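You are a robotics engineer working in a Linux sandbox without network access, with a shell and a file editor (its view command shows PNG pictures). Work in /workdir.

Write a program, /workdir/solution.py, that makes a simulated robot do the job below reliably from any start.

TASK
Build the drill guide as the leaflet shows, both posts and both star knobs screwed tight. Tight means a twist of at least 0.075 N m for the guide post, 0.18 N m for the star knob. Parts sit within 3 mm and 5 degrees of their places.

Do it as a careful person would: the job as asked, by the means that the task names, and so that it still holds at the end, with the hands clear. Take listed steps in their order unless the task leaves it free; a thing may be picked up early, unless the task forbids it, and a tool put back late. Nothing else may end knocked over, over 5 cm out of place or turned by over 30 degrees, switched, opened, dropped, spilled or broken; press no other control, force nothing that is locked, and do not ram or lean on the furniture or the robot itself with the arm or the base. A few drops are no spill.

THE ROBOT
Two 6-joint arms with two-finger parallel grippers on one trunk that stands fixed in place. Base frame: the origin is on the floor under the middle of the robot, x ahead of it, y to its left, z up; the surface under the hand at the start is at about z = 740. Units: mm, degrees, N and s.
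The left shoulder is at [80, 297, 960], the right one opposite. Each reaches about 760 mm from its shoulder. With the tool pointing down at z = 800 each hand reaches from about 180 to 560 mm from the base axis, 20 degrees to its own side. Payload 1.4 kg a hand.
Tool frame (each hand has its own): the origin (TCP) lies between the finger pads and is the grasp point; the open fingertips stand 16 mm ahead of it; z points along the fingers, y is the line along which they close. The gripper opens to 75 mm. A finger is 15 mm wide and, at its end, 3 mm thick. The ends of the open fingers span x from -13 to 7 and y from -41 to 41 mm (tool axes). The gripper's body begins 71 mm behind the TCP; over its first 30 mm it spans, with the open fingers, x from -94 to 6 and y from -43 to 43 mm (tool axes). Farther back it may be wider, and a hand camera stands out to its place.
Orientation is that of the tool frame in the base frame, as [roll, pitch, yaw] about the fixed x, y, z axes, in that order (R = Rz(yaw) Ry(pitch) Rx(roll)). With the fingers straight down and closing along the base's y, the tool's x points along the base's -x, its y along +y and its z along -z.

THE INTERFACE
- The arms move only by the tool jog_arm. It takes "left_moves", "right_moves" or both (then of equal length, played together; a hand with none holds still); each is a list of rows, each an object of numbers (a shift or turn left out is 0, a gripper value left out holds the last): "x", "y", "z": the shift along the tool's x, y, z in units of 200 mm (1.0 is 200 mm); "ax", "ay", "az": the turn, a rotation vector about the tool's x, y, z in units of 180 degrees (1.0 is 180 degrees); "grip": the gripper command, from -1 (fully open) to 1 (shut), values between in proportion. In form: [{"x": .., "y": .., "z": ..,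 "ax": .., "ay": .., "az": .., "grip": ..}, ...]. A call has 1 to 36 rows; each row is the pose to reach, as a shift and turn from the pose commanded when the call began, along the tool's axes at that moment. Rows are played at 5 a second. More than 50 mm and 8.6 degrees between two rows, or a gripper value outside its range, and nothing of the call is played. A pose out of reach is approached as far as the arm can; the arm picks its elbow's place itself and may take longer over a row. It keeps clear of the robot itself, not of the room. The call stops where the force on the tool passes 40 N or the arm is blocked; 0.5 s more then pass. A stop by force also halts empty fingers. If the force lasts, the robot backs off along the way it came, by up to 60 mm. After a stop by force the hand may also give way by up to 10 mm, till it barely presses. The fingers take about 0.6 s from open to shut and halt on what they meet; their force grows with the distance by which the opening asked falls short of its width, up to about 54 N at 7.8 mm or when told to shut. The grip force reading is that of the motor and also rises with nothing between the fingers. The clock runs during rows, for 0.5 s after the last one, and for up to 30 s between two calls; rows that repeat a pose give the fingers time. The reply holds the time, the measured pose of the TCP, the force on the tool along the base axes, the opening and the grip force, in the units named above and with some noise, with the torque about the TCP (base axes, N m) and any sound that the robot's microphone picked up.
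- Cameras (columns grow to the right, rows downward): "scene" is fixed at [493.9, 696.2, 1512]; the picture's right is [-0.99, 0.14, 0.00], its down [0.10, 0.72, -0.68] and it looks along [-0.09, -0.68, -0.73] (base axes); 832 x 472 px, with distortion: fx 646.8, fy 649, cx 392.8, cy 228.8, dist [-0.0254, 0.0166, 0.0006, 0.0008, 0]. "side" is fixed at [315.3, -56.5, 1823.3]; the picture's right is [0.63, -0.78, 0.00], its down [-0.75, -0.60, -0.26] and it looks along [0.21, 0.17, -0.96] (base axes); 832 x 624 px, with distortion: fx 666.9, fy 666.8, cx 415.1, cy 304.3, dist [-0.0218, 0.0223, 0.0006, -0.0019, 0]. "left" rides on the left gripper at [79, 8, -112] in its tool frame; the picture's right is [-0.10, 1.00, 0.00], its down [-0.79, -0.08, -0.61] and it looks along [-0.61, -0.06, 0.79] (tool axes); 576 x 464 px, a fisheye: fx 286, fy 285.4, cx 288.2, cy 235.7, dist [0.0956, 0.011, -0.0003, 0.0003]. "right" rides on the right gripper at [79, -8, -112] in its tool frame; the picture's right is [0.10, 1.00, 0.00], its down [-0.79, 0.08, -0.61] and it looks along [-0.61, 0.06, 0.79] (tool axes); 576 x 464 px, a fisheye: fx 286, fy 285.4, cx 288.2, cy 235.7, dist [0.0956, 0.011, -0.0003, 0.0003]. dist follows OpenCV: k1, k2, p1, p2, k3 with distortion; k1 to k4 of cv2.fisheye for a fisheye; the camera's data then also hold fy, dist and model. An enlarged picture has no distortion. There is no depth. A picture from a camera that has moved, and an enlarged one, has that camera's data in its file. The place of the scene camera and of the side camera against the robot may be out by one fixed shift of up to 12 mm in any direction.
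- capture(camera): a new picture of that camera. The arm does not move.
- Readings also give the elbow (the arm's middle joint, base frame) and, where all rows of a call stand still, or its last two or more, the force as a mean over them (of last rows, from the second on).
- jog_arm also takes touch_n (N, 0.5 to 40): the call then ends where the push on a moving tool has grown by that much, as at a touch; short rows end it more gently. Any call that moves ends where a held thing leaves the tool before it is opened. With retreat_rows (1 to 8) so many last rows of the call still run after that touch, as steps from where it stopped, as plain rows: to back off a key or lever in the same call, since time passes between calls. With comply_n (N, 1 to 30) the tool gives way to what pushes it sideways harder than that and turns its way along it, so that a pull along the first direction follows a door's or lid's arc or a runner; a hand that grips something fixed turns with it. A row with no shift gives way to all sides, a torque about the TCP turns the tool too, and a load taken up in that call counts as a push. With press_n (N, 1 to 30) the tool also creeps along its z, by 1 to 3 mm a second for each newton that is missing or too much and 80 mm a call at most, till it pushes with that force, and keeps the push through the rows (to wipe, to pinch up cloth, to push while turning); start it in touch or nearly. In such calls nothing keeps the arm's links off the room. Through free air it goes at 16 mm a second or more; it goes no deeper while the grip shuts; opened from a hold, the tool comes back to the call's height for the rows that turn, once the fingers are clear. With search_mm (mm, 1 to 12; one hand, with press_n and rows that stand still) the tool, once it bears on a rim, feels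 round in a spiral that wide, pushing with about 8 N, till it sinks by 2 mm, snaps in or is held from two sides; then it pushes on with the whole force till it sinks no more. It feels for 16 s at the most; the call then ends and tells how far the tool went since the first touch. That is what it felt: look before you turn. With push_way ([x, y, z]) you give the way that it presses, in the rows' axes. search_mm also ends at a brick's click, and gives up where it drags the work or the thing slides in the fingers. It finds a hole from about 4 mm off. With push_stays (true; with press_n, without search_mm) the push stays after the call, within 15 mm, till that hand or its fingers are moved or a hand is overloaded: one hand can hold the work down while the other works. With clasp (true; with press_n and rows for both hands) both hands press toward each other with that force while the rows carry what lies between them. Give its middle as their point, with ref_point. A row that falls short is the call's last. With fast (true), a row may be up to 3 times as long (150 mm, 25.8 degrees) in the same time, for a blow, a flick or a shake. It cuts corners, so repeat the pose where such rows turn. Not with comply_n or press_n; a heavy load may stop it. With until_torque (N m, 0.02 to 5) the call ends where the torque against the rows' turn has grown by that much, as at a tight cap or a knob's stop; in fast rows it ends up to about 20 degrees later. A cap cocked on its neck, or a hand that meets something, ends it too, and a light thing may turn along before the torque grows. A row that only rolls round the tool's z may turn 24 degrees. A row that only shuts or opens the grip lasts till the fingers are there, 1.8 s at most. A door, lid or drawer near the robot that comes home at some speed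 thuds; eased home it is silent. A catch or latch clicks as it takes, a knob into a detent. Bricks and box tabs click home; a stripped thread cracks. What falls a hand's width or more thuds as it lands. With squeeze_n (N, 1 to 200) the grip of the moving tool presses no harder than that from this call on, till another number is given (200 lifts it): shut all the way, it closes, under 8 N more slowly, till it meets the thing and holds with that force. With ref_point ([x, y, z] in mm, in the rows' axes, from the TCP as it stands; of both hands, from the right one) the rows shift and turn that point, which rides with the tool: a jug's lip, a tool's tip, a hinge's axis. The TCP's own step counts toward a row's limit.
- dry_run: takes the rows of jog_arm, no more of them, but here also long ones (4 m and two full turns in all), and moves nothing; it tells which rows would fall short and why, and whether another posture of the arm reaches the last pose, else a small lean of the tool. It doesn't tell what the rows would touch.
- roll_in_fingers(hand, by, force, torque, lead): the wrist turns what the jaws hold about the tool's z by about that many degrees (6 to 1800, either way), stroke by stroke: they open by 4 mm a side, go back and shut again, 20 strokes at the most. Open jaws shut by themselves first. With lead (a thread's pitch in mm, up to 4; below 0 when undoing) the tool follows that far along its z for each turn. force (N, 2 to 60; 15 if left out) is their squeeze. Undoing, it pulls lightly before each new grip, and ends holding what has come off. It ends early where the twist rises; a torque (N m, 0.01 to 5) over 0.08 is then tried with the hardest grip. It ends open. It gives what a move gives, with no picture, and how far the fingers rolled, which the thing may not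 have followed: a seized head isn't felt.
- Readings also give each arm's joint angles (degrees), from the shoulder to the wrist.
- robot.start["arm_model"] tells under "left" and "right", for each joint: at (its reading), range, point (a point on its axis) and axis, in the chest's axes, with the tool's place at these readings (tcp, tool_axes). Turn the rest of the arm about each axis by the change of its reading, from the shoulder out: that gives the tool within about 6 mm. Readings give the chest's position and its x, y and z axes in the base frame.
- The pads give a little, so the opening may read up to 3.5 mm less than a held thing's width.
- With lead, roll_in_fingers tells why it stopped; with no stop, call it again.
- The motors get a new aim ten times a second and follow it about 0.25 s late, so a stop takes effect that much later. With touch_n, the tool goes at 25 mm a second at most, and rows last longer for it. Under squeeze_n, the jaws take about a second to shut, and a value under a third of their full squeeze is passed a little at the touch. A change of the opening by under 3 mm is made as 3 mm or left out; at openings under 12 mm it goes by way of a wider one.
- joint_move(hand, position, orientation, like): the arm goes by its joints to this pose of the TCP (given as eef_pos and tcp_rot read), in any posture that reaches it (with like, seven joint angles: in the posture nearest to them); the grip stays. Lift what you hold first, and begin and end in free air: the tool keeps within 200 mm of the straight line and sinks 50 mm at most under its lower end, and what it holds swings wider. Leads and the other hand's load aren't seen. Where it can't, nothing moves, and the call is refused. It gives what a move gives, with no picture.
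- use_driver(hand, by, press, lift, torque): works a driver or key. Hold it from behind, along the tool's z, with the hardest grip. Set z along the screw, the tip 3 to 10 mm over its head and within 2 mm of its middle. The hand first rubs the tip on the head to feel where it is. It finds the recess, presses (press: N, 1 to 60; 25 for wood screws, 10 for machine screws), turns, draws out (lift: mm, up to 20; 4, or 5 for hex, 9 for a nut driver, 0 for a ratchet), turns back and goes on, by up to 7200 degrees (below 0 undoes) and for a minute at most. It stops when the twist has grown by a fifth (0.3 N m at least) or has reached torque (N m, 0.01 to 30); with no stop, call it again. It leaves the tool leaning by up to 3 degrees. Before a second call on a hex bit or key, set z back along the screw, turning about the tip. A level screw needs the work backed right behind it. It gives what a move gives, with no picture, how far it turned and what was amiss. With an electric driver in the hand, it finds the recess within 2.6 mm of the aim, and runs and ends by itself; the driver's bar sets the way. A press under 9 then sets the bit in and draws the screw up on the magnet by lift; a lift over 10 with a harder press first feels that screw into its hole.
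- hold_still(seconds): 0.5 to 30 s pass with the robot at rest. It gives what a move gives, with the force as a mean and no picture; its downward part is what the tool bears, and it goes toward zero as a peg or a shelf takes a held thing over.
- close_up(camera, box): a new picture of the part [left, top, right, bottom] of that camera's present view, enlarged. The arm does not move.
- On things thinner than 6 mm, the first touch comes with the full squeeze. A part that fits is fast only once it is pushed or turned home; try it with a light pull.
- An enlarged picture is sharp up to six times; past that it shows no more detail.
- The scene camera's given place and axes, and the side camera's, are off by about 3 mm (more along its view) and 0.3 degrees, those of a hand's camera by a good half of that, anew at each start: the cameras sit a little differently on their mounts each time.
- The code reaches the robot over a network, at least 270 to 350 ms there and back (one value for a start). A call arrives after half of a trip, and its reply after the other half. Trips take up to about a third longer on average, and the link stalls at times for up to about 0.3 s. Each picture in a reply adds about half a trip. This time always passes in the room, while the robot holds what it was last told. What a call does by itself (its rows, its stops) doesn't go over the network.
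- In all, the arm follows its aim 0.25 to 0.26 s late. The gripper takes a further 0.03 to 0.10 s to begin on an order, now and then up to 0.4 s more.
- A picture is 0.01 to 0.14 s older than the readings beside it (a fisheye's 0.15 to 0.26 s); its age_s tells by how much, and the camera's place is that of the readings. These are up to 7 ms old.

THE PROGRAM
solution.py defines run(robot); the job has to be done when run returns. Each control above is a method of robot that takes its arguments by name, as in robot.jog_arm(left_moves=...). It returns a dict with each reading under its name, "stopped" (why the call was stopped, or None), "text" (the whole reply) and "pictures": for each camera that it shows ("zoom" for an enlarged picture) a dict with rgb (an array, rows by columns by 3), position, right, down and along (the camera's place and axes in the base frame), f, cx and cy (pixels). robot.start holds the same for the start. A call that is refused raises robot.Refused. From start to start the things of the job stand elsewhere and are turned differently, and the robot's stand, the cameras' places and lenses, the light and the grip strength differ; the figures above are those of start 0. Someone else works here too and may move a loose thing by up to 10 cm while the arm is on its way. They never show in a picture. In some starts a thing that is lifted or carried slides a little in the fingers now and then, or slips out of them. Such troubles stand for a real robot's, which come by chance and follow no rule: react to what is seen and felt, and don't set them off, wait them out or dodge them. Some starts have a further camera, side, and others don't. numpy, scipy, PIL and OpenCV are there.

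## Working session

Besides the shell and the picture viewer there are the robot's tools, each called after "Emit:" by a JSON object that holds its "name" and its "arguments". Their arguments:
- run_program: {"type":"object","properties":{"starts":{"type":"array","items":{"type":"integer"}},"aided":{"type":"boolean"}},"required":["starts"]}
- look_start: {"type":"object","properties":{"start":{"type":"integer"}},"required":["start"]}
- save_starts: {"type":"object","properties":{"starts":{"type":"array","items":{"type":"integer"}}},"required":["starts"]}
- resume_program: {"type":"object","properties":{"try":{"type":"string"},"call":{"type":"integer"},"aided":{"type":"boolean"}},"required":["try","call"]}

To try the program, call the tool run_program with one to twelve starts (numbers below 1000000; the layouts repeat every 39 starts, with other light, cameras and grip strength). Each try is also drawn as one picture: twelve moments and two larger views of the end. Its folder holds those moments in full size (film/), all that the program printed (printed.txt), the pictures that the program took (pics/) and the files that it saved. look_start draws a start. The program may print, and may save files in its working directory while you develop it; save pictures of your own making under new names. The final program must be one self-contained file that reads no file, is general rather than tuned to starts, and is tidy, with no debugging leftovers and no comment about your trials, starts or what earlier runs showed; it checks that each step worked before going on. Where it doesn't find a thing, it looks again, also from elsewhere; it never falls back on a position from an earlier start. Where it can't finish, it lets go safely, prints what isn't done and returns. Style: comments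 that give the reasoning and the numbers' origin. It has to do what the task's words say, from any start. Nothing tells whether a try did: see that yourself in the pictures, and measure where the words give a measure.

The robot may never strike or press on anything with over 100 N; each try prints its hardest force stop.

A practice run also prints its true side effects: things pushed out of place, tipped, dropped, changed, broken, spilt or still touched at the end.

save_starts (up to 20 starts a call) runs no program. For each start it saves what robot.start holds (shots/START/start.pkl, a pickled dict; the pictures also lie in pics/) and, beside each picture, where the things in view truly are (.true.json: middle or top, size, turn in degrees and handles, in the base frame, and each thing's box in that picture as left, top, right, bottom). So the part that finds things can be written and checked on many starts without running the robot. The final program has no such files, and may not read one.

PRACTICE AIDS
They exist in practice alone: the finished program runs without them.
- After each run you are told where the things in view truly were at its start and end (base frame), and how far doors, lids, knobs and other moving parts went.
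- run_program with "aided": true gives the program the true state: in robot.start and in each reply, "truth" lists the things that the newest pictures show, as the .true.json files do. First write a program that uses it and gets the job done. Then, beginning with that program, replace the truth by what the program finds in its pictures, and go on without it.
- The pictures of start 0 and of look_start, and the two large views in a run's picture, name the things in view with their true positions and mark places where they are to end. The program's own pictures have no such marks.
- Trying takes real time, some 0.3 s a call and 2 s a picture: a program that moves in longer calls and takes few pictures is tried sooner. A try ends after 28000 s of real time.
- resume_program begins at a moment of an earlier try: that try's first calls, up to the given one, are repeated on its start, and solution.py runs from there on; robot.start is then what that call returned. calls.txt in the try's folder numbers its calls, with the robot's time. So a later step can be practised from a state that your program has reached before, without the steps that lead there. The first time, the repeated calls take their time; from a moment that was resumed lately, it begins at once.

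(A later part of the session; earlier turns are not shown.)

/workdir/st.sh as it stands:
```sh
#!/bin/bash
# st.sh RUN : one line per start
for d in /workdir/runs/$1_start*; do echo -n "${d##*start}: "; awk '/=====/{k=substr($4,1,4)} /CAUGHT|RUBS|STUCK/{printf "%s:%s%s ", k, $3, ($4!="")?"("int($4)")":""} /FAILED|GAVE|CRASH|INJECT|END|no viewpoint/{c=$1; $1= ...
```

Emit:
{"name": "run_program", "arguments": {"starts": [86,87,88,89,90,91,92,93,94,95], "aided": true}}

```text
start 86: the program ran to its end; ended at 1328 s after 737 calls; force stops 0; side effects: none; picture: runs/039_start86/film.png
truly, at the start (base frame, mm): drill guide base middle [430.0, 38.0, 753.0], turned -97.0 degrees; centre insert middle [379.0, 177.0, 752.0], turned -84.0 degrees; drill bush middle [622.0, 200.0, 770.0], turned -71.0 degrees; spring seat middle [440.0, 162.0, 747.0], turned -93.0 degrees; return spring middle [397.0, 234.0, 767.0], turned -119.0 degrees; spring seat middle [456.0, 310.0, 747.0], turned -59.0 degrees; return spring middle [353.0, 271.0, 767.0], turned -77.0 degrees; chuck carriage middle [618.0, -122.0, 806.0], turned -80.0 degrees; top yoke middle [332.0, -173.0, 748.0], turned -81.0 degrees; guide post middle [582.0, 319.0, 836.0], turned 19.0 degrees; star knob middle [406.0, -284.0, 750.0], turned -9.0 degrees; guide post middle [603.0, 257.0, 836.0], turned 19.0 degrees; star knob middle [609.0, -262.0, 750.0], turned 1.0 degrees; post rack middle [603.0, 257.0, 757.0], turned -71.0 degrees; carriage rest middle [618.0, -122.0, 776.0], turned -80.0 degrees
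truly, at the end (base frame, mm): drill guide base middle [361.0, 21.0, 753.0], turned -90.0 degrees; centre insert middle [361.0, 21.0, 757.0], turned -20.0 degrees; drill bush middle [361.0, 21.0, 765.0], turned -96.0 degrees; spring seat middle [361.0, -39.0, 773.0], turned -111.0 degrees; return spring middle [361.0, -38.0, 807.0], turned -150.0 degrees; spring seat middle [361.0, 81.0, 773.0], turned -99.0 degrees; return spring middle [360.0, 81.0, 807.0], turned -149.0 degrees; chuck carriage middle [360.0, 21.0, 839.0], turned -90.0 degrees; top yoke middle [361.0, 21.0, 914.0], turned -90.0 degrees; guide post middle [361.0, -39.0, 843.0], turned -40.0 degrees; star knob middle [361.0, -39.0, 938.0], turned -110.0 degrees; guide post middle [361.0, 81.0, 843.0], turned -9.0 degrees; star knob middle [361.0, 81.0, 938.0], turned 80.0 degrees; post rack middle [602.0, 257.0, 757.0], turned -71.0 degrees
Trying again: the insert is not in its place
Trying again: the insert is no longer where it was
Trying again: the bush was dropped
Trying again: the bush is no longer where it was
Trying again: the seat was dropped
Trying again: the spring was dropped
Trying again: the spring was dropped
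Trying again: the knob was dropped
Trying again: the knob was dropped

start 87: the program ran to its end; ended at 1436 s after 759 calls; force stops 0; side effects: none; picture: runs/039_start87/film.png
truly, at the start (base frame, mm): drill guide base middle [458.0, 146.0, 753.0], turned -84.0 degrees; centre insert middle [570.0, 288.0, 752.0], turned -93.0 degrees; drill bush middle [692.0, 225.0, 770.0], turned -86.0 degrees; spring seat middle [555.0, 343.0, 747.0], turned -87.0 degrees; return spring middle [356.0, 226.0, 767.0], turned -53.0 degrees; spring seat middle [477.0, 348.0, 747.0], turned -84.0 degrees; return spring middle [603.0, 367.0, 767.0], turned -78.0 degrees; chuck carriage middle [630.0, 10.0, 806.0], turned -100.0 degrees; top yoke middle [460.0, -98.0, 748.0], turned -82.0 degrees; guide post middle [683.0, 350.0, 836.0], turned 4.0 degrees; star knob middle [357.0, -219.0, 750.0], turned 8.0 degrees; guide post middle [688.0, 285.0, 836.0], turned 4.0 degrees; star knob middle [521.0, -242.0, 750.0], turned 21.0 degrees; carriage rest middle [630.0, 10.0, 776.0], turned -100.0 degrees; post rack middle [688.0, 285.0, 757.0], turned -86.0 degrees
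truly, at the end (base frame, mm): drill guide base middle [340.0, -3.0, 753.0], turned -91.0 degrees; centre insert middle [339.0, -3.0, 757.0], turned -155.0 degrees; drill bush middle [340.0, -3.0, 765.0], turned -144.0 degrees; spring seat middle [340.0, 57.0, 773.0], turned 39.0 degrees; return spring middle [339.0, 57.0, 807.0], turned -130.0 degrees; spring seat middle [339.0, -63.0, 773.0], turned -154.0 degrees; return spring middle [338.0, -62.0, 807.0], turned -135.0 degrees; chuck carriage middle [339.0, -3.0, 839.0], turned 90.0 degrees; top yoke middle [340.0, -3.0, 914.0], turned -90.0 degrees; guide post middle [340.0, 57.0, 843.0], turned -174.0 degrees; star knob middle [339.0, -63.0, 938.0], turned 9.0 degrees; guide post middle [339.0, -63.0, 843.0], turned -50.0 degrees; star knob middle [340.0, 57.0, 938.0], turned 99.0 degrees
Trying again: the insert was dropped
Trying again: the bush was dropped
Trying again: the bush would not go in
Trying again: the post was dropped
Trying again: the seat was dropped
Trying again: the spring was dropped
Trying again: the carriage was dropped
Trying again: no free way for the right hand
Trying again: the knob was dropped

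start 88: the program ran to its end; ended at 1930 s after 1023 calls; force stops 0; side effects: none; picture: runs/039_start88/film.png
truly, at the start (base frame, mm): drill guide base middle [428.0, -5.0, 753.0], turned -96.0 degrees; centre insert middle [350.0, 141.0, 752.0], turned -63.0 degrees; drill bush middle [587.0, 21.0, 770.0], turned -85.0 degrees; spring seat middle [416.0, 205.0, 747.0], turned -65.0 degrees; return spring middle [474.0, 133.0, 767.0], turned -97.0 degrees; spring seat middle [482.0, 245.0, 747.0], turned -76.0 degrees; return spring middle [411.0, 271.0, 767.0], turned -72.0 degrees; chuck carriage middle [577.0, -250.0, 806.0], turned -89.0 degrees; top yoke middle [383.0, -259.0, 748.0], turned -84.0 degrees; guide post middle [575.0, 145.0, 836.0], turned 5.0 degrees; star knob middle [464.0, -254.0, 750.0], turned -28.0 degrees; guide post middle [581.0, 81.0, 836.0], turned 5.0 degrees; star knob middle [475.0, -395.0, 750.0], turned -36.0 degrees; post rack middle [581.0, 81.0, 757.0], turned -85.0 degrees; carriage rest middle [577.0, -250.0, 776.0], turned -89.0 degrees
truly, at the end (base frame, mm): drill guide base middle [359.0, 5.0, 753.0], turned -89.0 degrees; centre insert middle [359.0, 5.0, 757.0], turned -59.0 degrees; drill bush middle [359.0, 5.0, 765.0], turned 61.0 degrees; spring seat middle [416.0, 205.0, 747.0], turned -65.0 degrees; return spring middle [474.0, 133.0, 767.0], turned -97.0 degrees; spring seat middle [474.0, 133.0, 802.0], turned -95.0 degrees; return spring middle [361.0, -55.0, 793.0], turned -145.0 degrees; chuck carriage middle [359.0, 5.0, 833.0], turned -89.0 degrees; top yoke middle [359.0, 6.0, 914.0], turned 92.0 degrees; guide post middle [360.0, -55.0, 843.0], turned -18.0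 degrees; star knob middle [358.0, 65.0, 938.0], turned -118.0 degrees; guide post middle [358.0, 65.0, 843.0], turned -19.0 degrees; star knob middle [360.0, -55.0, 938.0], turned 1.0 degrees; carriage rest middle [573.0, -250.0, 776.0], turned -89.0 degrees
Trying again: the base slipped out of the fingers
Trying again: the insert is not in its place
Trying again: the bush was dropped
Trying again: the bush had to be pushed to a freer place
Trying again: the seat was dropped
Trying again: the seat is no longer where it was
Trying again: things have moved round the seat
Trying again: the seat is no longer where it was
Trying again: the seat is no longer where it was
Trying again: the seat is no longer where it was
Trying again: the seat is no longer where it was
Trying again: the seat is no longer where it was
Trying again: the seat is no longer where it was
Trying again: the seat is no longer where it was
Trying again: the seat is no longer where it was
Trying again: the seat is no longer where it was
Trying again: the seat is no longer where it was
Trying again: the seat is no longer where it was
Trying again: the spring was dropped
Trying again: the spring did not come between the fingers
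Trying again: the spring is no longer where it was
Trying again: the spring did not come between the fingers
Trying again: the spring did not come between the fingers
Trying again: the spring did not come between the fingers
Trying again: the spring did not come between the fingers
Trying again: the spring did not come between the fingers
Trying again: the yoke slipped out of the fingers
Trying again: the knob was dropped
Trying again: the knob was dropped
Trying again: the knob slipped out of the fingers
Trying again: the knob had to be pushed to a freer place

start 89: the program ran to its end; ended at 1392 s after 735 calls; force stops 0; side effects: none; picture: runs/039_start89/film.png
truly, at the start (base frame, mm): drill guide base middle [425.0, -22.0, 753.0], turned -114.0 degrees; centre insert middle [421.0, 146.0, 752.0], turned -103.0 degrees; drill bush middle [592.0, 154.0, 770.0], turned -81.0 degrees; spring seat middle [480.0, 143.0, 747.0], turned -91.0 degrees; return spring middle [386.0, 207.0, 767.0], turned -78.0 degrees; spring seat middle [464.0, 262.0, 747.0], turned -69.0 degrees; return spring middle [361.0, 247.0, 767.0], turned -69.0 degrees; chuck carriage middle [635.0, -117.0, 806.0], turned -119.0 degrees; top yoke middle [383.0, -255.0, 748.0], turned -71.0 degrees; guide post middle [571.0, 277.0, 836.0], turned 9.0 degrees; star knob middle [394.0, -370.0, 750.0], turned 34.0 degrees; guide post middle [582.0, 213.0, 836.0], turned 9.0 degrees; star knob middle [474.0, -259.0, 750.0], turned 12.0 degrees
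truly, at the end (base frame, mm): drill guide base middle [361.0, -1.0, 753.0], turned -90.0 degrees; centre insert middle [361.0, -1.0, 757.0], turned -83.0 degrees; drill bush middle [361.0, -1.0, 765.0], turned -145.0 degrees; spring seat middle [361.0, 59.0, 773.0], turned -123.0 degrees; return spring middle [361.0, -61.0, 807.0], turned -121.0 degrees; spring seat middle [361.0, -61.0, 773.0], turned -133.0 degrees; return spring middle [361.0, 59.0, 807.0], turned -128.0 degrees; chuck carriage middle [361.0, -1.0, 839.0], turned -90.0 degrees; top yoke middle [362.0, -1.0, 914.0], turned -90.0 degrees; guide post middle [361.0, -61.0, 843.0], turned -40.0 degrees; star knob middle [361.0, -61.0, 938.0], turned 0.0 degrees; guide post middle [361.0, 59.0, 843.0], turned -30.0 degrees; star knob middle [361.0, 59.0, 938.0], turned 10.0 degrees; post rack middle [582.0, 213.0, 757.0], turned -81.0 degrees
Trying again: the insert is not in its place
Trying again: the bush was dropped
Trying again: the seat was dropped
Trying again: the spring was dropped
Trying again: things have moved round the spring
Trying again: the spring was dropped
Trying again: the knob was dropped
Trying again: the knob was dropped

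start 90: the program ran to its end; ended at 1628 s after 851 calls; force stops 0; side effects: none; picture: runs/039_start90/film.png
truly, at the start (base frame, mm): drill guide base middle [475.0, -98.0, 753.0], turned -103.0 degrees; centre insert middle [412.0, 107.0, 752.0], turned -103.0 degrees; drill bush middle [632.0, 111.0, 770.0], turned -116.0 degrees; spring seat middle [503.0, 163.0, 747.0], turned -59.0 degrees; return spring middle [472.0, 84.0, 767.0], turned -90.0 degrees; spring seat middle [550.0, 176.0, 747.0], turned -99.0 degrees; return spring middle [479.0, 230.0, 767.0], turned -98.0 degrees; chuck carriage middle [685.0, -187.0, 806.0], turned -53.0 degrees; top yoke middle [483.0, -292.0, 748.0], turned -96.0 degrees; guide post middle [687.0, 224.0, 836.0], turned -26.0 degrees; star knob middle [587.0, -340.0, 750.0], turned -32.0 degrees; guide post middle [659.0, 165.0, 836.0], turned -26.0 degrees; star knob middle [538.0, -414.0, 750.0], turned -13.0 degrees
truly, at the end (base frame, mm): drill guide base middle [362.0, -41.0, 753.0], turned -90.0 degrees; centre insert middle [362.0, -42.0, 757.0], turned -103.0 degrees; drill bush middle [362.0, -42.0, 765.0], turned 40.0 degrees; spring seat middle [362.0, 18.0, 773.0], turned -81.0 degrees; return spring middle [361.0, 19.0, 807.0], turned -114.0 degrees; spring seat middle [362.0, -102.0, 773.0], turned -130.0 degrees; return spring middle [363.0, -102.0, 807.0], turned -145.0 degrees; chuck carriage middle [362.0, -41.0, 839.0], turned 90.0 degrees; top yoke middle [362.0, -42.0, 914.0], turned -90.0 degrees; guide post middle [362.0, 19.0, 843.0], turned 127.0 degrees; star knob middle [362.0, -101.0, 938.0], turned 0.0 degrees; guide post middle [362.0, -101.0,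 843.0], turned -82.0 degrees; star knob middle [362.0, 19.0, 938.0], turned 20.0 degrees
Trying again: things have moved round the insert
Trying again: the insert was dropped
Trying again: the bush was dropped
Trying again: the bush slipped out of the fingers
Trying again: the bush had to be pushed to a freer place
Trying again: the post was dropped
Trying again: the post is no longer where it was
Trying again: the seat is not in its place
Trying again: the spring was dropped
Trying again: the carriage was dropped
Trying again: the carriage had to be pushed to a freer place
Trying again: the knob was dropped

start 91: the program ran to its end; ended at 1526 s after 794 calls; force stops 0; side effects: none; picture: runs/039_start91/film.png
truly, at the start (base frame, mm): drill guide base middle [408.0, -42.0, 753.0], turned -83.0 degrees; centre insert middle [440.0, 120.0, 752.0], turned -77.0 degrees; drill bush middle [591.0, 106.0, 770.0], turned -109.0 degrees; spring seat middle [374.0, 80.0, 747.0], turned -81.0 degrees; return spring middle [512.0, 80.0, 767.0], turned -78.0 degrees; spring seat middle [482.0, 308.0, 747.0], turned -81.0 degrees; return spring middle [395.0, 236.0, 767.0], turned -55.0 degrees; chuck carriage middle [577.0, -185.0, 806.0], turned -102.0 degrees; top yoke middle [429.0, -236.0, 748.0], turned -70.0 degrees; guide post middle [632.0, 224.0, 836.0], turned -19.0 degrees; star knob middle [550.0, -391.0, 750.0], turned 29.0 degrees; guide post middle [611.0, 163.0, 836.0], turned -19.0 degrees; star knob middle [416.0, -401.0, 750.0], turned -14.0 degrees; carriage rest middle [577.0, -185.0, 776.0], turned -102.0 degrees; post rack middle [611.0, 163.0, 757.0], turned -109.0 degrees
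truly, at the end (base frame, mm): drill guide base middle [408.0, -42.0, 753.0], turned -84.0 degrees; centre insert middle [408.0, -42.0, 757.0], turned -22.0 degrees; drill bush middle [408.0, -42.0, 765.0], turned -141.0 degrees; spring seat middle [401.0, 18.0, 773.0], turned -76.0 degrees; return spring middle [401.0, 18.0, 807.0], turned -69.0 degrees; spring seat middle [414.0, -102.0, 773.0], turned -72.0 degrees; return spring middle [415.0, -100.0, 807.0], turned -119.0 degrees; chuck carriage middle [407.0, -42.0, 839.0], turned -84.0 degrees; top yoke middle [408.0, -42.0, 914.0], turned -83.0 degrees; guide post middle [414.0, -101.0, 843.0], turned -74.0 degrees; star knob middle [414.0, -101.0, 938.0], turned 137.0 degrees; guide post middle [401.0, 18.0, 843.0], turned -63.0 degrees; star knob middle [401.0, 18.0, 938.0], turned 137.0 degrees; carriage rest middle [572.0, -186.0, 776.0], turned -102.0 degrees
Trying again: the insert is not in its place
Trying again: the bush is not in its place
Trying again: the seat was dropped
Trying again: the spring was dropped
Trying again: the spring was dropped
Trying again: the knob was dropped
Trying again: the knob was dropped

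start 92: the program ran to its end; ended at 1530 s after 794 calls; force stops 0; side effects: none; picture: runs/039_start92/film.png
truly, at the start (base frame, mm): drill guide base middle [463.0, -41.0, 753.0], turned -61.0 degrees; centre insert middle [498.0, 106.0, 752.0], turned -78.0 degrees; drill bush middle [593.0, 135.0, 770.0], turned -115.0 degrees; spring seat middle [393.0, 125.0, 747.0], turned -103.0 degrees; return spring middle [345.0, 203.0, 767.0], turned -66.0 degrees; spring seat middle [430.0, 195.0, 747.0], turned -94.0 degrees; return spring middle [433.0, 259.0, 767.0], turned -63.0 degrees; chuck carriage middle [642.0, -207.0, 806.0], turned -63.0 degrees; top yoke middle [408.0, -255.0, 748.0], turned -93.0 degrees; guide post middle [646.0, 248.0, 836.0], turned -25.0 degrees; star knob middle [541.0, -257.0, 750.0], turned -35.0 degrees; guide post middle [618.0, 189.0, 836.0], turned -25.0 degrees; star knob middle [628.0, -326.0, 750.0], turned -19.0 degrees
truly, at the end (base frame, mm): drill guide base middle [359.0, -2.0, 753.0], turned -105.0 degrees; centre insert middle [359.0, -2.0, 757.0], turned -106.0 degrees; drill bush middle [359.0, -2.0, 765.0], turned -142.0 degrees; spring seat middle [374.0, 57.0, 773.0], turned -18.0 degrees; return spring middle [375.0, 56.0, 807.0], turned -126.0 degrees; spring seat middle [344.0, -60.0, 773.0], turned -139.0 degrees; return spring middle [344.0, -61.0, 807.0], turned -141.0 degrees; chuck carriage middle [359.0, -1.0, 839.0], turned -105.0 degrees; top yoke middle [359.0, -2.0, 914.0], turned -105.0 degrees; guide post middle [344.0, -60.0, 843.0], turned -72.0 degrees; star knob middle [374.0, 56.0, 938.0], turned 75.0 degrees; guide post middle [374.0, 56.0, 843.0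], turned -35.0 degrees; star knob middle [344.0, -60.0, 938.0], turned 46.0 degrees; carriage rest middle [634.0, -208.0, 776.0], turned -64.0 degrees
Trying again: the insert is not in its place
Trying again: the bush is not in its place
Trying again: the seat was dropped
Trying again: the spring was dropped
Trying again: the spring was dropped
Trying again: the knob was dropped
Trying again: the knob is no longer where it was
Trying again: the knob had to be pushed to a freer place
Trying again: the knob was dropped

start 93: the program ran to its end; ended at 2227 s after 1093 calls; force stops 0; side effects: none; picture: runs/039_start93/film.png
truly, at the start (base frame, mm): drill guide base middle [413.0, -14.0, 753.0], turned -62.0 degrees; centre insert middle [470.0, 136.0, 752.0], turned -92.0 degrees; drill bush middle [591.0, 130.0, 770.0], turned -86.0 degrees; spring seat middle [435.0, 232.0, 747.0], turned -100.0 degrees; return spring middle [318.0, 186.0, 767.0], turned -79.0 degrees; spring seat middle [504.0, 259.0, 747.0], turned -91.0 degrees; return spring middle [302.0, 268.0, 767.0], turned -119.0 degrees; chuck carriage middle [608.0, -161.0, 806.0], turned -76.0 degrees; top yoke middle [430.0, -225.0, 748.0], turned -105.0 degrees; guide post middle [582.0, 254.0, 836.0], turned 4.0 degrees; star knob middle [402.0, -364.0, 750.0], turned 37.0 degrees; guide post middle [586.0, 190.0, 836.0], turned 4.0 degrees; star knob middle [514.0, -409.0, 750.0], turned 36.0 degrees; carriage rest middle [608.0, -161.0, 776.0], turned -76.0 degrees; post rack middle [587.0, 190.0, 757.0], turned -86.0 degrees
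truly, at the end (base frame, mm): drill guide base middle [358.0, 0.0, 753.0], turned -90.0 degrees; centre insert middle [357.0, 0.0, 763.0], turned -139.0 degrees; drill bush middle [408.0, 380.0, 748.0], turned -4.0 degrees; spring seat middle [435.0, 232.0, 747.0], turned -100.0 degrees; return spring middle [318.0, 186.0, 767.0], turned -79.0 degrees; spring seat middle [504.0, 259.0, 747.0], turned -91.0 degrees; return spring middle [302.0, 268.0, 767.0], turned -119.0 degrees; chuck carriage middle [608.0, -161.0, 806.0], turned -76.0 degrees; top yoke middle [430.0, -225.0, 748.0], turned -105.0 degrees; guide post middle [357.0, -60.0, 843.0], turned -40.0 degrees; star knob middle [402.0, -364.0, 750.0], turned 37.0 degrees; guide post middle [303.0, 54.0, 762.0], turned -134.0 degrees; star knob middle [514.0, -409.0, 750.0], turned 36.0 degrees; post rack middle [586.0, 190.0, 757.0], turned -86.0 degrees
Trying again: the insert is not in its place
Trying again: the insert can't be brought to its place from where it seems to be
Trying again: the insert is no longer where it was
Trying again: the insert is no longer where it was
Trying again: the insert is no longer where it was
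Trying again: the insert is no longer where it was
Trying again: the insert is no longer where it was
Trying again: the bush had to be pushed to a freer place
Trying again: the bush is no longer where it was
Trying again: the bush is no longer where it was
Trying again: the bush had to be pushed to a freer place
Trying again: the bush had to be pushed to a freer place
Trying again: the bush had to be pushed to a freer place
Trying again: the bush did not come between the fingers
Trying again: the post is not in its place
Trying again: things have moved round the post
Trying again: the post did not come between the fingers
Trying again: the post can't be brought to its place from where it seems to be
Trying again: things have moved round the post
Trying again: things have moved round the post
Trying again: the post did not come between the fingers

start 94: the program ran to its end; ended at 1625 s after 820 calls; force stops 0; side effects: none; picture: runs/039_start94/film.png
truly, at the start (base frame, mm): drill guide base middle [437.0, 32.0, 753.0], turned -74.0 degrees; centre insert middle [350.0, 188.0, 752.0], turned -105.0 degrees; drill bush middle [584.0, 129.0, 770.0], turned -108.0 degrees; spring seat middle [461.0, 262.0, 747.0], turned -95.0 degrees; return spring middle [453.0, 201.0, 767.0], turned -111.0 degrees; spring seat middle [419.0, 355.0, 747.0], turned -64.0 degrees; return spring middle [404.0, 187.0, 767.0], turned -117.0 degrees; chuck carriage middle [607.0, -180.0, 806.0], turned -113.0 degrees; top yoke middle [438.0, -186.0, 748.0], turned -106.0 degrees; guide post middle [623.0, 247.0, 836.0], turned -18.0 degrees; star knob middle [385.0, -317.0, 750.0], turned -31.0 degrees; guide post middle [602.0, 186.0, 836.0], turned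 -18.0 degrees; star knob middle [452.0, -349.0, 750.0], turned -21.0 degrees; post rack middle [602.0, 186.0, 757.0], turned -108.0 degrees; carriage rest middle [607.0, -180.0, 776.0], turned -113.0 degrees
truly, at the end (base frame, mm): drill guide base middle [362.0, 0.0, 753.0], turned -89.0 degrees; centre insert middle [362.0, 0.0, 757.0], turned -106.0 degrees; drill bush middle [363.0, 0.0, 765.0], turned -75.0 degrees; spring seat middle [363.0, -60.0, 773.0], turned -101.0 degrees; return spring middle [362.0, 60.0, 807.0], turned -166.0 degrees; spring seat middle [361.0, 60.0, 773.0], turned -130.0 degrees; return spring middle [361.0, -60.0, 807.0], turned -165.0 degrees; chuck carriage middle [362.0, 0.0, 839.0], turned -89.0 degrees; top yoke middle [362.0, 0.0, 914.0], turned -90.0 degrees; guide post middle [362.0, -60.0, 843.0], turned -60.0 degrees; star knob middle [361.0, 60.0, 938.0], turned 41.0 degrees; guide post middle [361.0, 60.0, 843.0], turned -29.0 degrees; star knob middle [362.0, -60.0, 938.0], turned 1.0 degrees; post rack middle [602.0, 186.0, 757.0], turned -108.0 degrees; carriage rest middle [602.0, -181.0, 776.0], turned -113.0 degrees
Trying again: the insert was dropped
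Trying again: the bush was dropped
Trying again: the bush had to be pushed to a freer place
Trying again: the seat was dropped
Trying again: the seat is no longer where it was
Trying again: the spring was dropped
Trying again: the spring was dropped
Trying again: the knob was dropped
Trying again: the knob had to be pushed to a freer place
Trying again: the knob was dropped
Trying again: the knob had to be pushed to a freer place

start 95: the program ran to its end; ended at 1303 s after 698 calls; force stops 0; side effects: none; picture: runs/039_start95/film.png
truly, at the start (base frame, mm): drill guide base middle [413.0, -12.0, 753.0], turned -99.0 degrees; centre insert middle [556.0, 14.0, 752.0], turned -74.0 degrees; drill bush middle [667.0, 129.0, 770.0], turned -83.0 degrees; spring seat middle [449.0, 220.0, 747.0], turned -106.0 degrees; return spring middle [544.0, 133.0, 767.0], turned -74.0 degrees; spring seat middle [556.0, 183.0, 747.0], turned -57.0 degrees; return spring middle [317.0, 238.0, 767.0], turned -107.0 degrees; chuck carriage middle [559.0, -245.0, 806.0], turned -90.0 degrees; top yoke middle [433.0, -201.0, 748.0], turned -71.0 degrees; guide post middle [652.0, 253.0, 836.0], turned 7.0 degrees; star knob middle [313.0, -355.0, 750.0], turned 3.0 degrees; guide post middle [660.0, 189.0, 836.0], turned 7.0 degrees; star knob middle [444.0, -400.0, 750.0], turned 18.0 degrees; carriage rest middle [559.0, -245.0, 776.0], turned -90.0 degrees
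truly, at the end (base frame, mm): drill guide base middle [362.0, 0.0, 753.0], turned -90.0 degrees; centre insert middle [363.0, -1.0, 757.0], turned -67.0 degrees; drill bush middle [363.0, -1.0, 765.0], turned -108.0 degrees; spring seat middle [362.0, -61.0, 773.0], turned -30.0 degrees; return spring middle [363.0, -59.0, 807.0], turned -94.0 degrees; spring seat middle [362.0, 59.0, 773.0], turned -41.0 degrees; return spring middle [362.0, 59.0, 807.0], turned -134.0 degrees; chuck carriage middle [362.0, 0.0, 839.0], turned -90.0 degrees; top yoke middle [362.0, 0.0, 914.0], turned -91.0 degrees; guide post middle [362.0, -60.0, 843.0], turned -50.0 degrees; star knob middle [362.0, 60.0, 938.0], turned 80.0 degrees; guide post middle [362.0, 60.0, 843.0], turned -40.0 degrees; star knob middle [362.0, -60.0, 938.0], turned 60.0 degrees; carriage rest middle [554.0, -245.0, 776.0], turned -90.0 degrees
Trying again: the insert is not in its place
Trying again: the bush was dropped
Trying again: the seat was dropped
Trying again: the spring was dropped
Trying again: the spring was dropped
Trying again: the knob was dropped
Trying again: the knob was dropped
```

```bash
cd /workdir; ls; wc -l src/*.py; cat build.sh; cat final.py; cat header.txt; cat stub.py
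```

```text
build.sh
dev
ed.py
final.py
header.txt
lay.py
lg.sh
lv.sh
mont.py
pics
runs
shots
solution.py
solution_v1.py
src
src_v1
src_v2
src_v3
src_v4
src_v5
src_v6
src_v7
src_v8
src_v9
st.sh
start0
stub.py
   430 src/a_geometry.py
   623 src/b_vision.py
   338 src/c_motion.py
   432 src/d_finding.py
   613 src/e_hands.py
   179 src/f_job.py
  2615 total
#!/bin/bash
cd /workdir; cat src/*.py > dev/core.py; python3 -c "import sys; sys.path.insert(0,'dev'); import core"
import glob,ast,re,sys
src=open('header.txt').read()+''.join(open(f).read() for f in sorted(glob.glob('src/*.py')))
out=''.join(l for l in src.splitlines(True) if not l.rstrip().endswith('# DBG'))
out=re.sub(r'\n\n\n+(?=[ ]+\S)','\n\n',out); out=re.sub(r'\n{4,}','\n\n\n',out)
tree=ast.parse(out)
assert 'DBG' not in out and 'self.note' not in out and 'self.tell' not in out and 'self.draw(' not in out and 'self.true' not in out
names=[n.id for n in ast.walk(tree) if isinstance(n,ast.Name) and isinstance(n.ctx,ast.Load)]+[n.attr for n in ast.walk(tree) if isinstance(n,ast.Attribute) and isinstance(n.ctx,ast.Load)]
for n in ast.walk(tree):
    if isinstance(n,(ast.FunctionDef,ast.ClassDef)) and n.name not in names and not n.name.startswith('__') and n.name!='run': print('unused def',n.name)
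    if isinstance(n,ast.Name) and isinstance(n.ctx,ast.Store) and n.id not in names and n.id!='_': print('unused name',n.id,n.lineno)
    if isinstance(n,ast.Attribute) and isinstance(n.ctx,ast.Store) and n.attr not in names: print('unused attr',n.attr,n.lineno)
    if isinstance(n,ast.FunctionDef):
        loads={m.id for m in ast.walk(n) if isinstance(m,ast.Name) and isinstance(m.ctx,ast.Load)}
        for m in ast.walk(n):
            if isinstance(m,ast.Name) and isinstance(m.ctx,ast.Store) and m.id not in loads and m.id!='_': print('unused local',n.name,m.id,m.lineno)
        for a in n.args.args:
            if a.arg not in loads and a.arg!='self': print('unused arg',n.name,a.arg)
print(len(out.splitlines()),'lines; longest',max(map(len,out.splitlines())), 'over120:',sum(len(l)>120 for l in out.splitlines()))
open(sys.argv[1] if sys.argv[1:] else 'solution.py','w').write(out)
"""Builds the drill guide: insert, bush, two posts, two seats, two springs, carriage, yoke, two knobs.

The arms' readings are off by more than the parts' play, so everything is done by the two hand
cameras. Each part has a model of its edges, which is fitted to the pictures. One Kalman filter
holds the poses of all parts together with the errors of both arms and cameras; so the gap between
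a held part and its hole is known much better than the place of either.

Each step takes a part, lines it up from two sides, lowers it with a light push, lets go and looks
whether it has settled. Posts and knobs are then turned until the fingers slip on them. A part that
was moved or has slipped out is sought again, and the step begins anew.

Units are mm, degrees, N and N m; poses are 4 x 4 matrices in the robot's base frame.
"""
import sys; sys.path.insert(0,'/workdir/dev')
from x13 import run
```

```bash
cd /workdir; ./st.sh 039 150 | head -120
```

```text
86: [66 INJECT drop insert [360.99 22.48 791.52] 7 9] [74 insert is not in its place] [85 insert is no longer where it was] [134 INJECT drop bush [392.59 
87: [56 INJECT drop insert [405.39 30.9 796.33] 5 11] [56 insert was dropped] [104 INJECT drop bush [509.71 71.72 817.83] 5 14] [104 bush was dropped] bus
88: [39 base slipped out of fingers] [56 INJECT drop insert [354.84 1.63 795.5 ] 5 7] [64 insert is not in its place] [110 INJECT drop bush [442.15 31.17 
89: [54 INJECT drop insert [360.28 0.78 790.82] 6 8] [62 insert is not in its place] [107 INJECT drop bush [389.3 9.02 810.31] 5 10] [107 bush was dropped
90: [51 things have moved round insert] [62 INJECT drop insert [402.06 90.68 826.17] 5 21] [62 insert was dropped] [106 INJECT drop bush [430.16 -28.18 81
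91: [36 INJECT drop insert [410.54 -39.93 792.19] 6 9] [45 insert is not in its place] [92 INJECT drop bush [408.98 -40.02 807.86] 3 7] [101 bush is not i
92: [66 INJECT drop insert [362.7 -2.64 791.65] 4 8] [75 insert is not in its place] [124 INJECT drop bush [360.57 0.08 808.11] 5 9] [133 bush is not in i
93: [69 INJECT drop insert [361.81 2.77 791. ] 7 10] [77 insert is not in its place] [138 insert can't be brought to its place from where] [216 insert is 
94: [54 INJECT drop insert [321.38 42.94 831.03] 2 8] [54 insert was dropped] [110 INJECT drop bush [397.89 7.29 811.22] 3 8] [110 bush was dropped] [126 
95: [51 INJECT drop insert [361.07 1.28 791.79] 4 8] [59 insert is not in its place] [109 INJECT drop bush [432.99 2.45 815.3 ] 5 11] [109 bush was droppe
```

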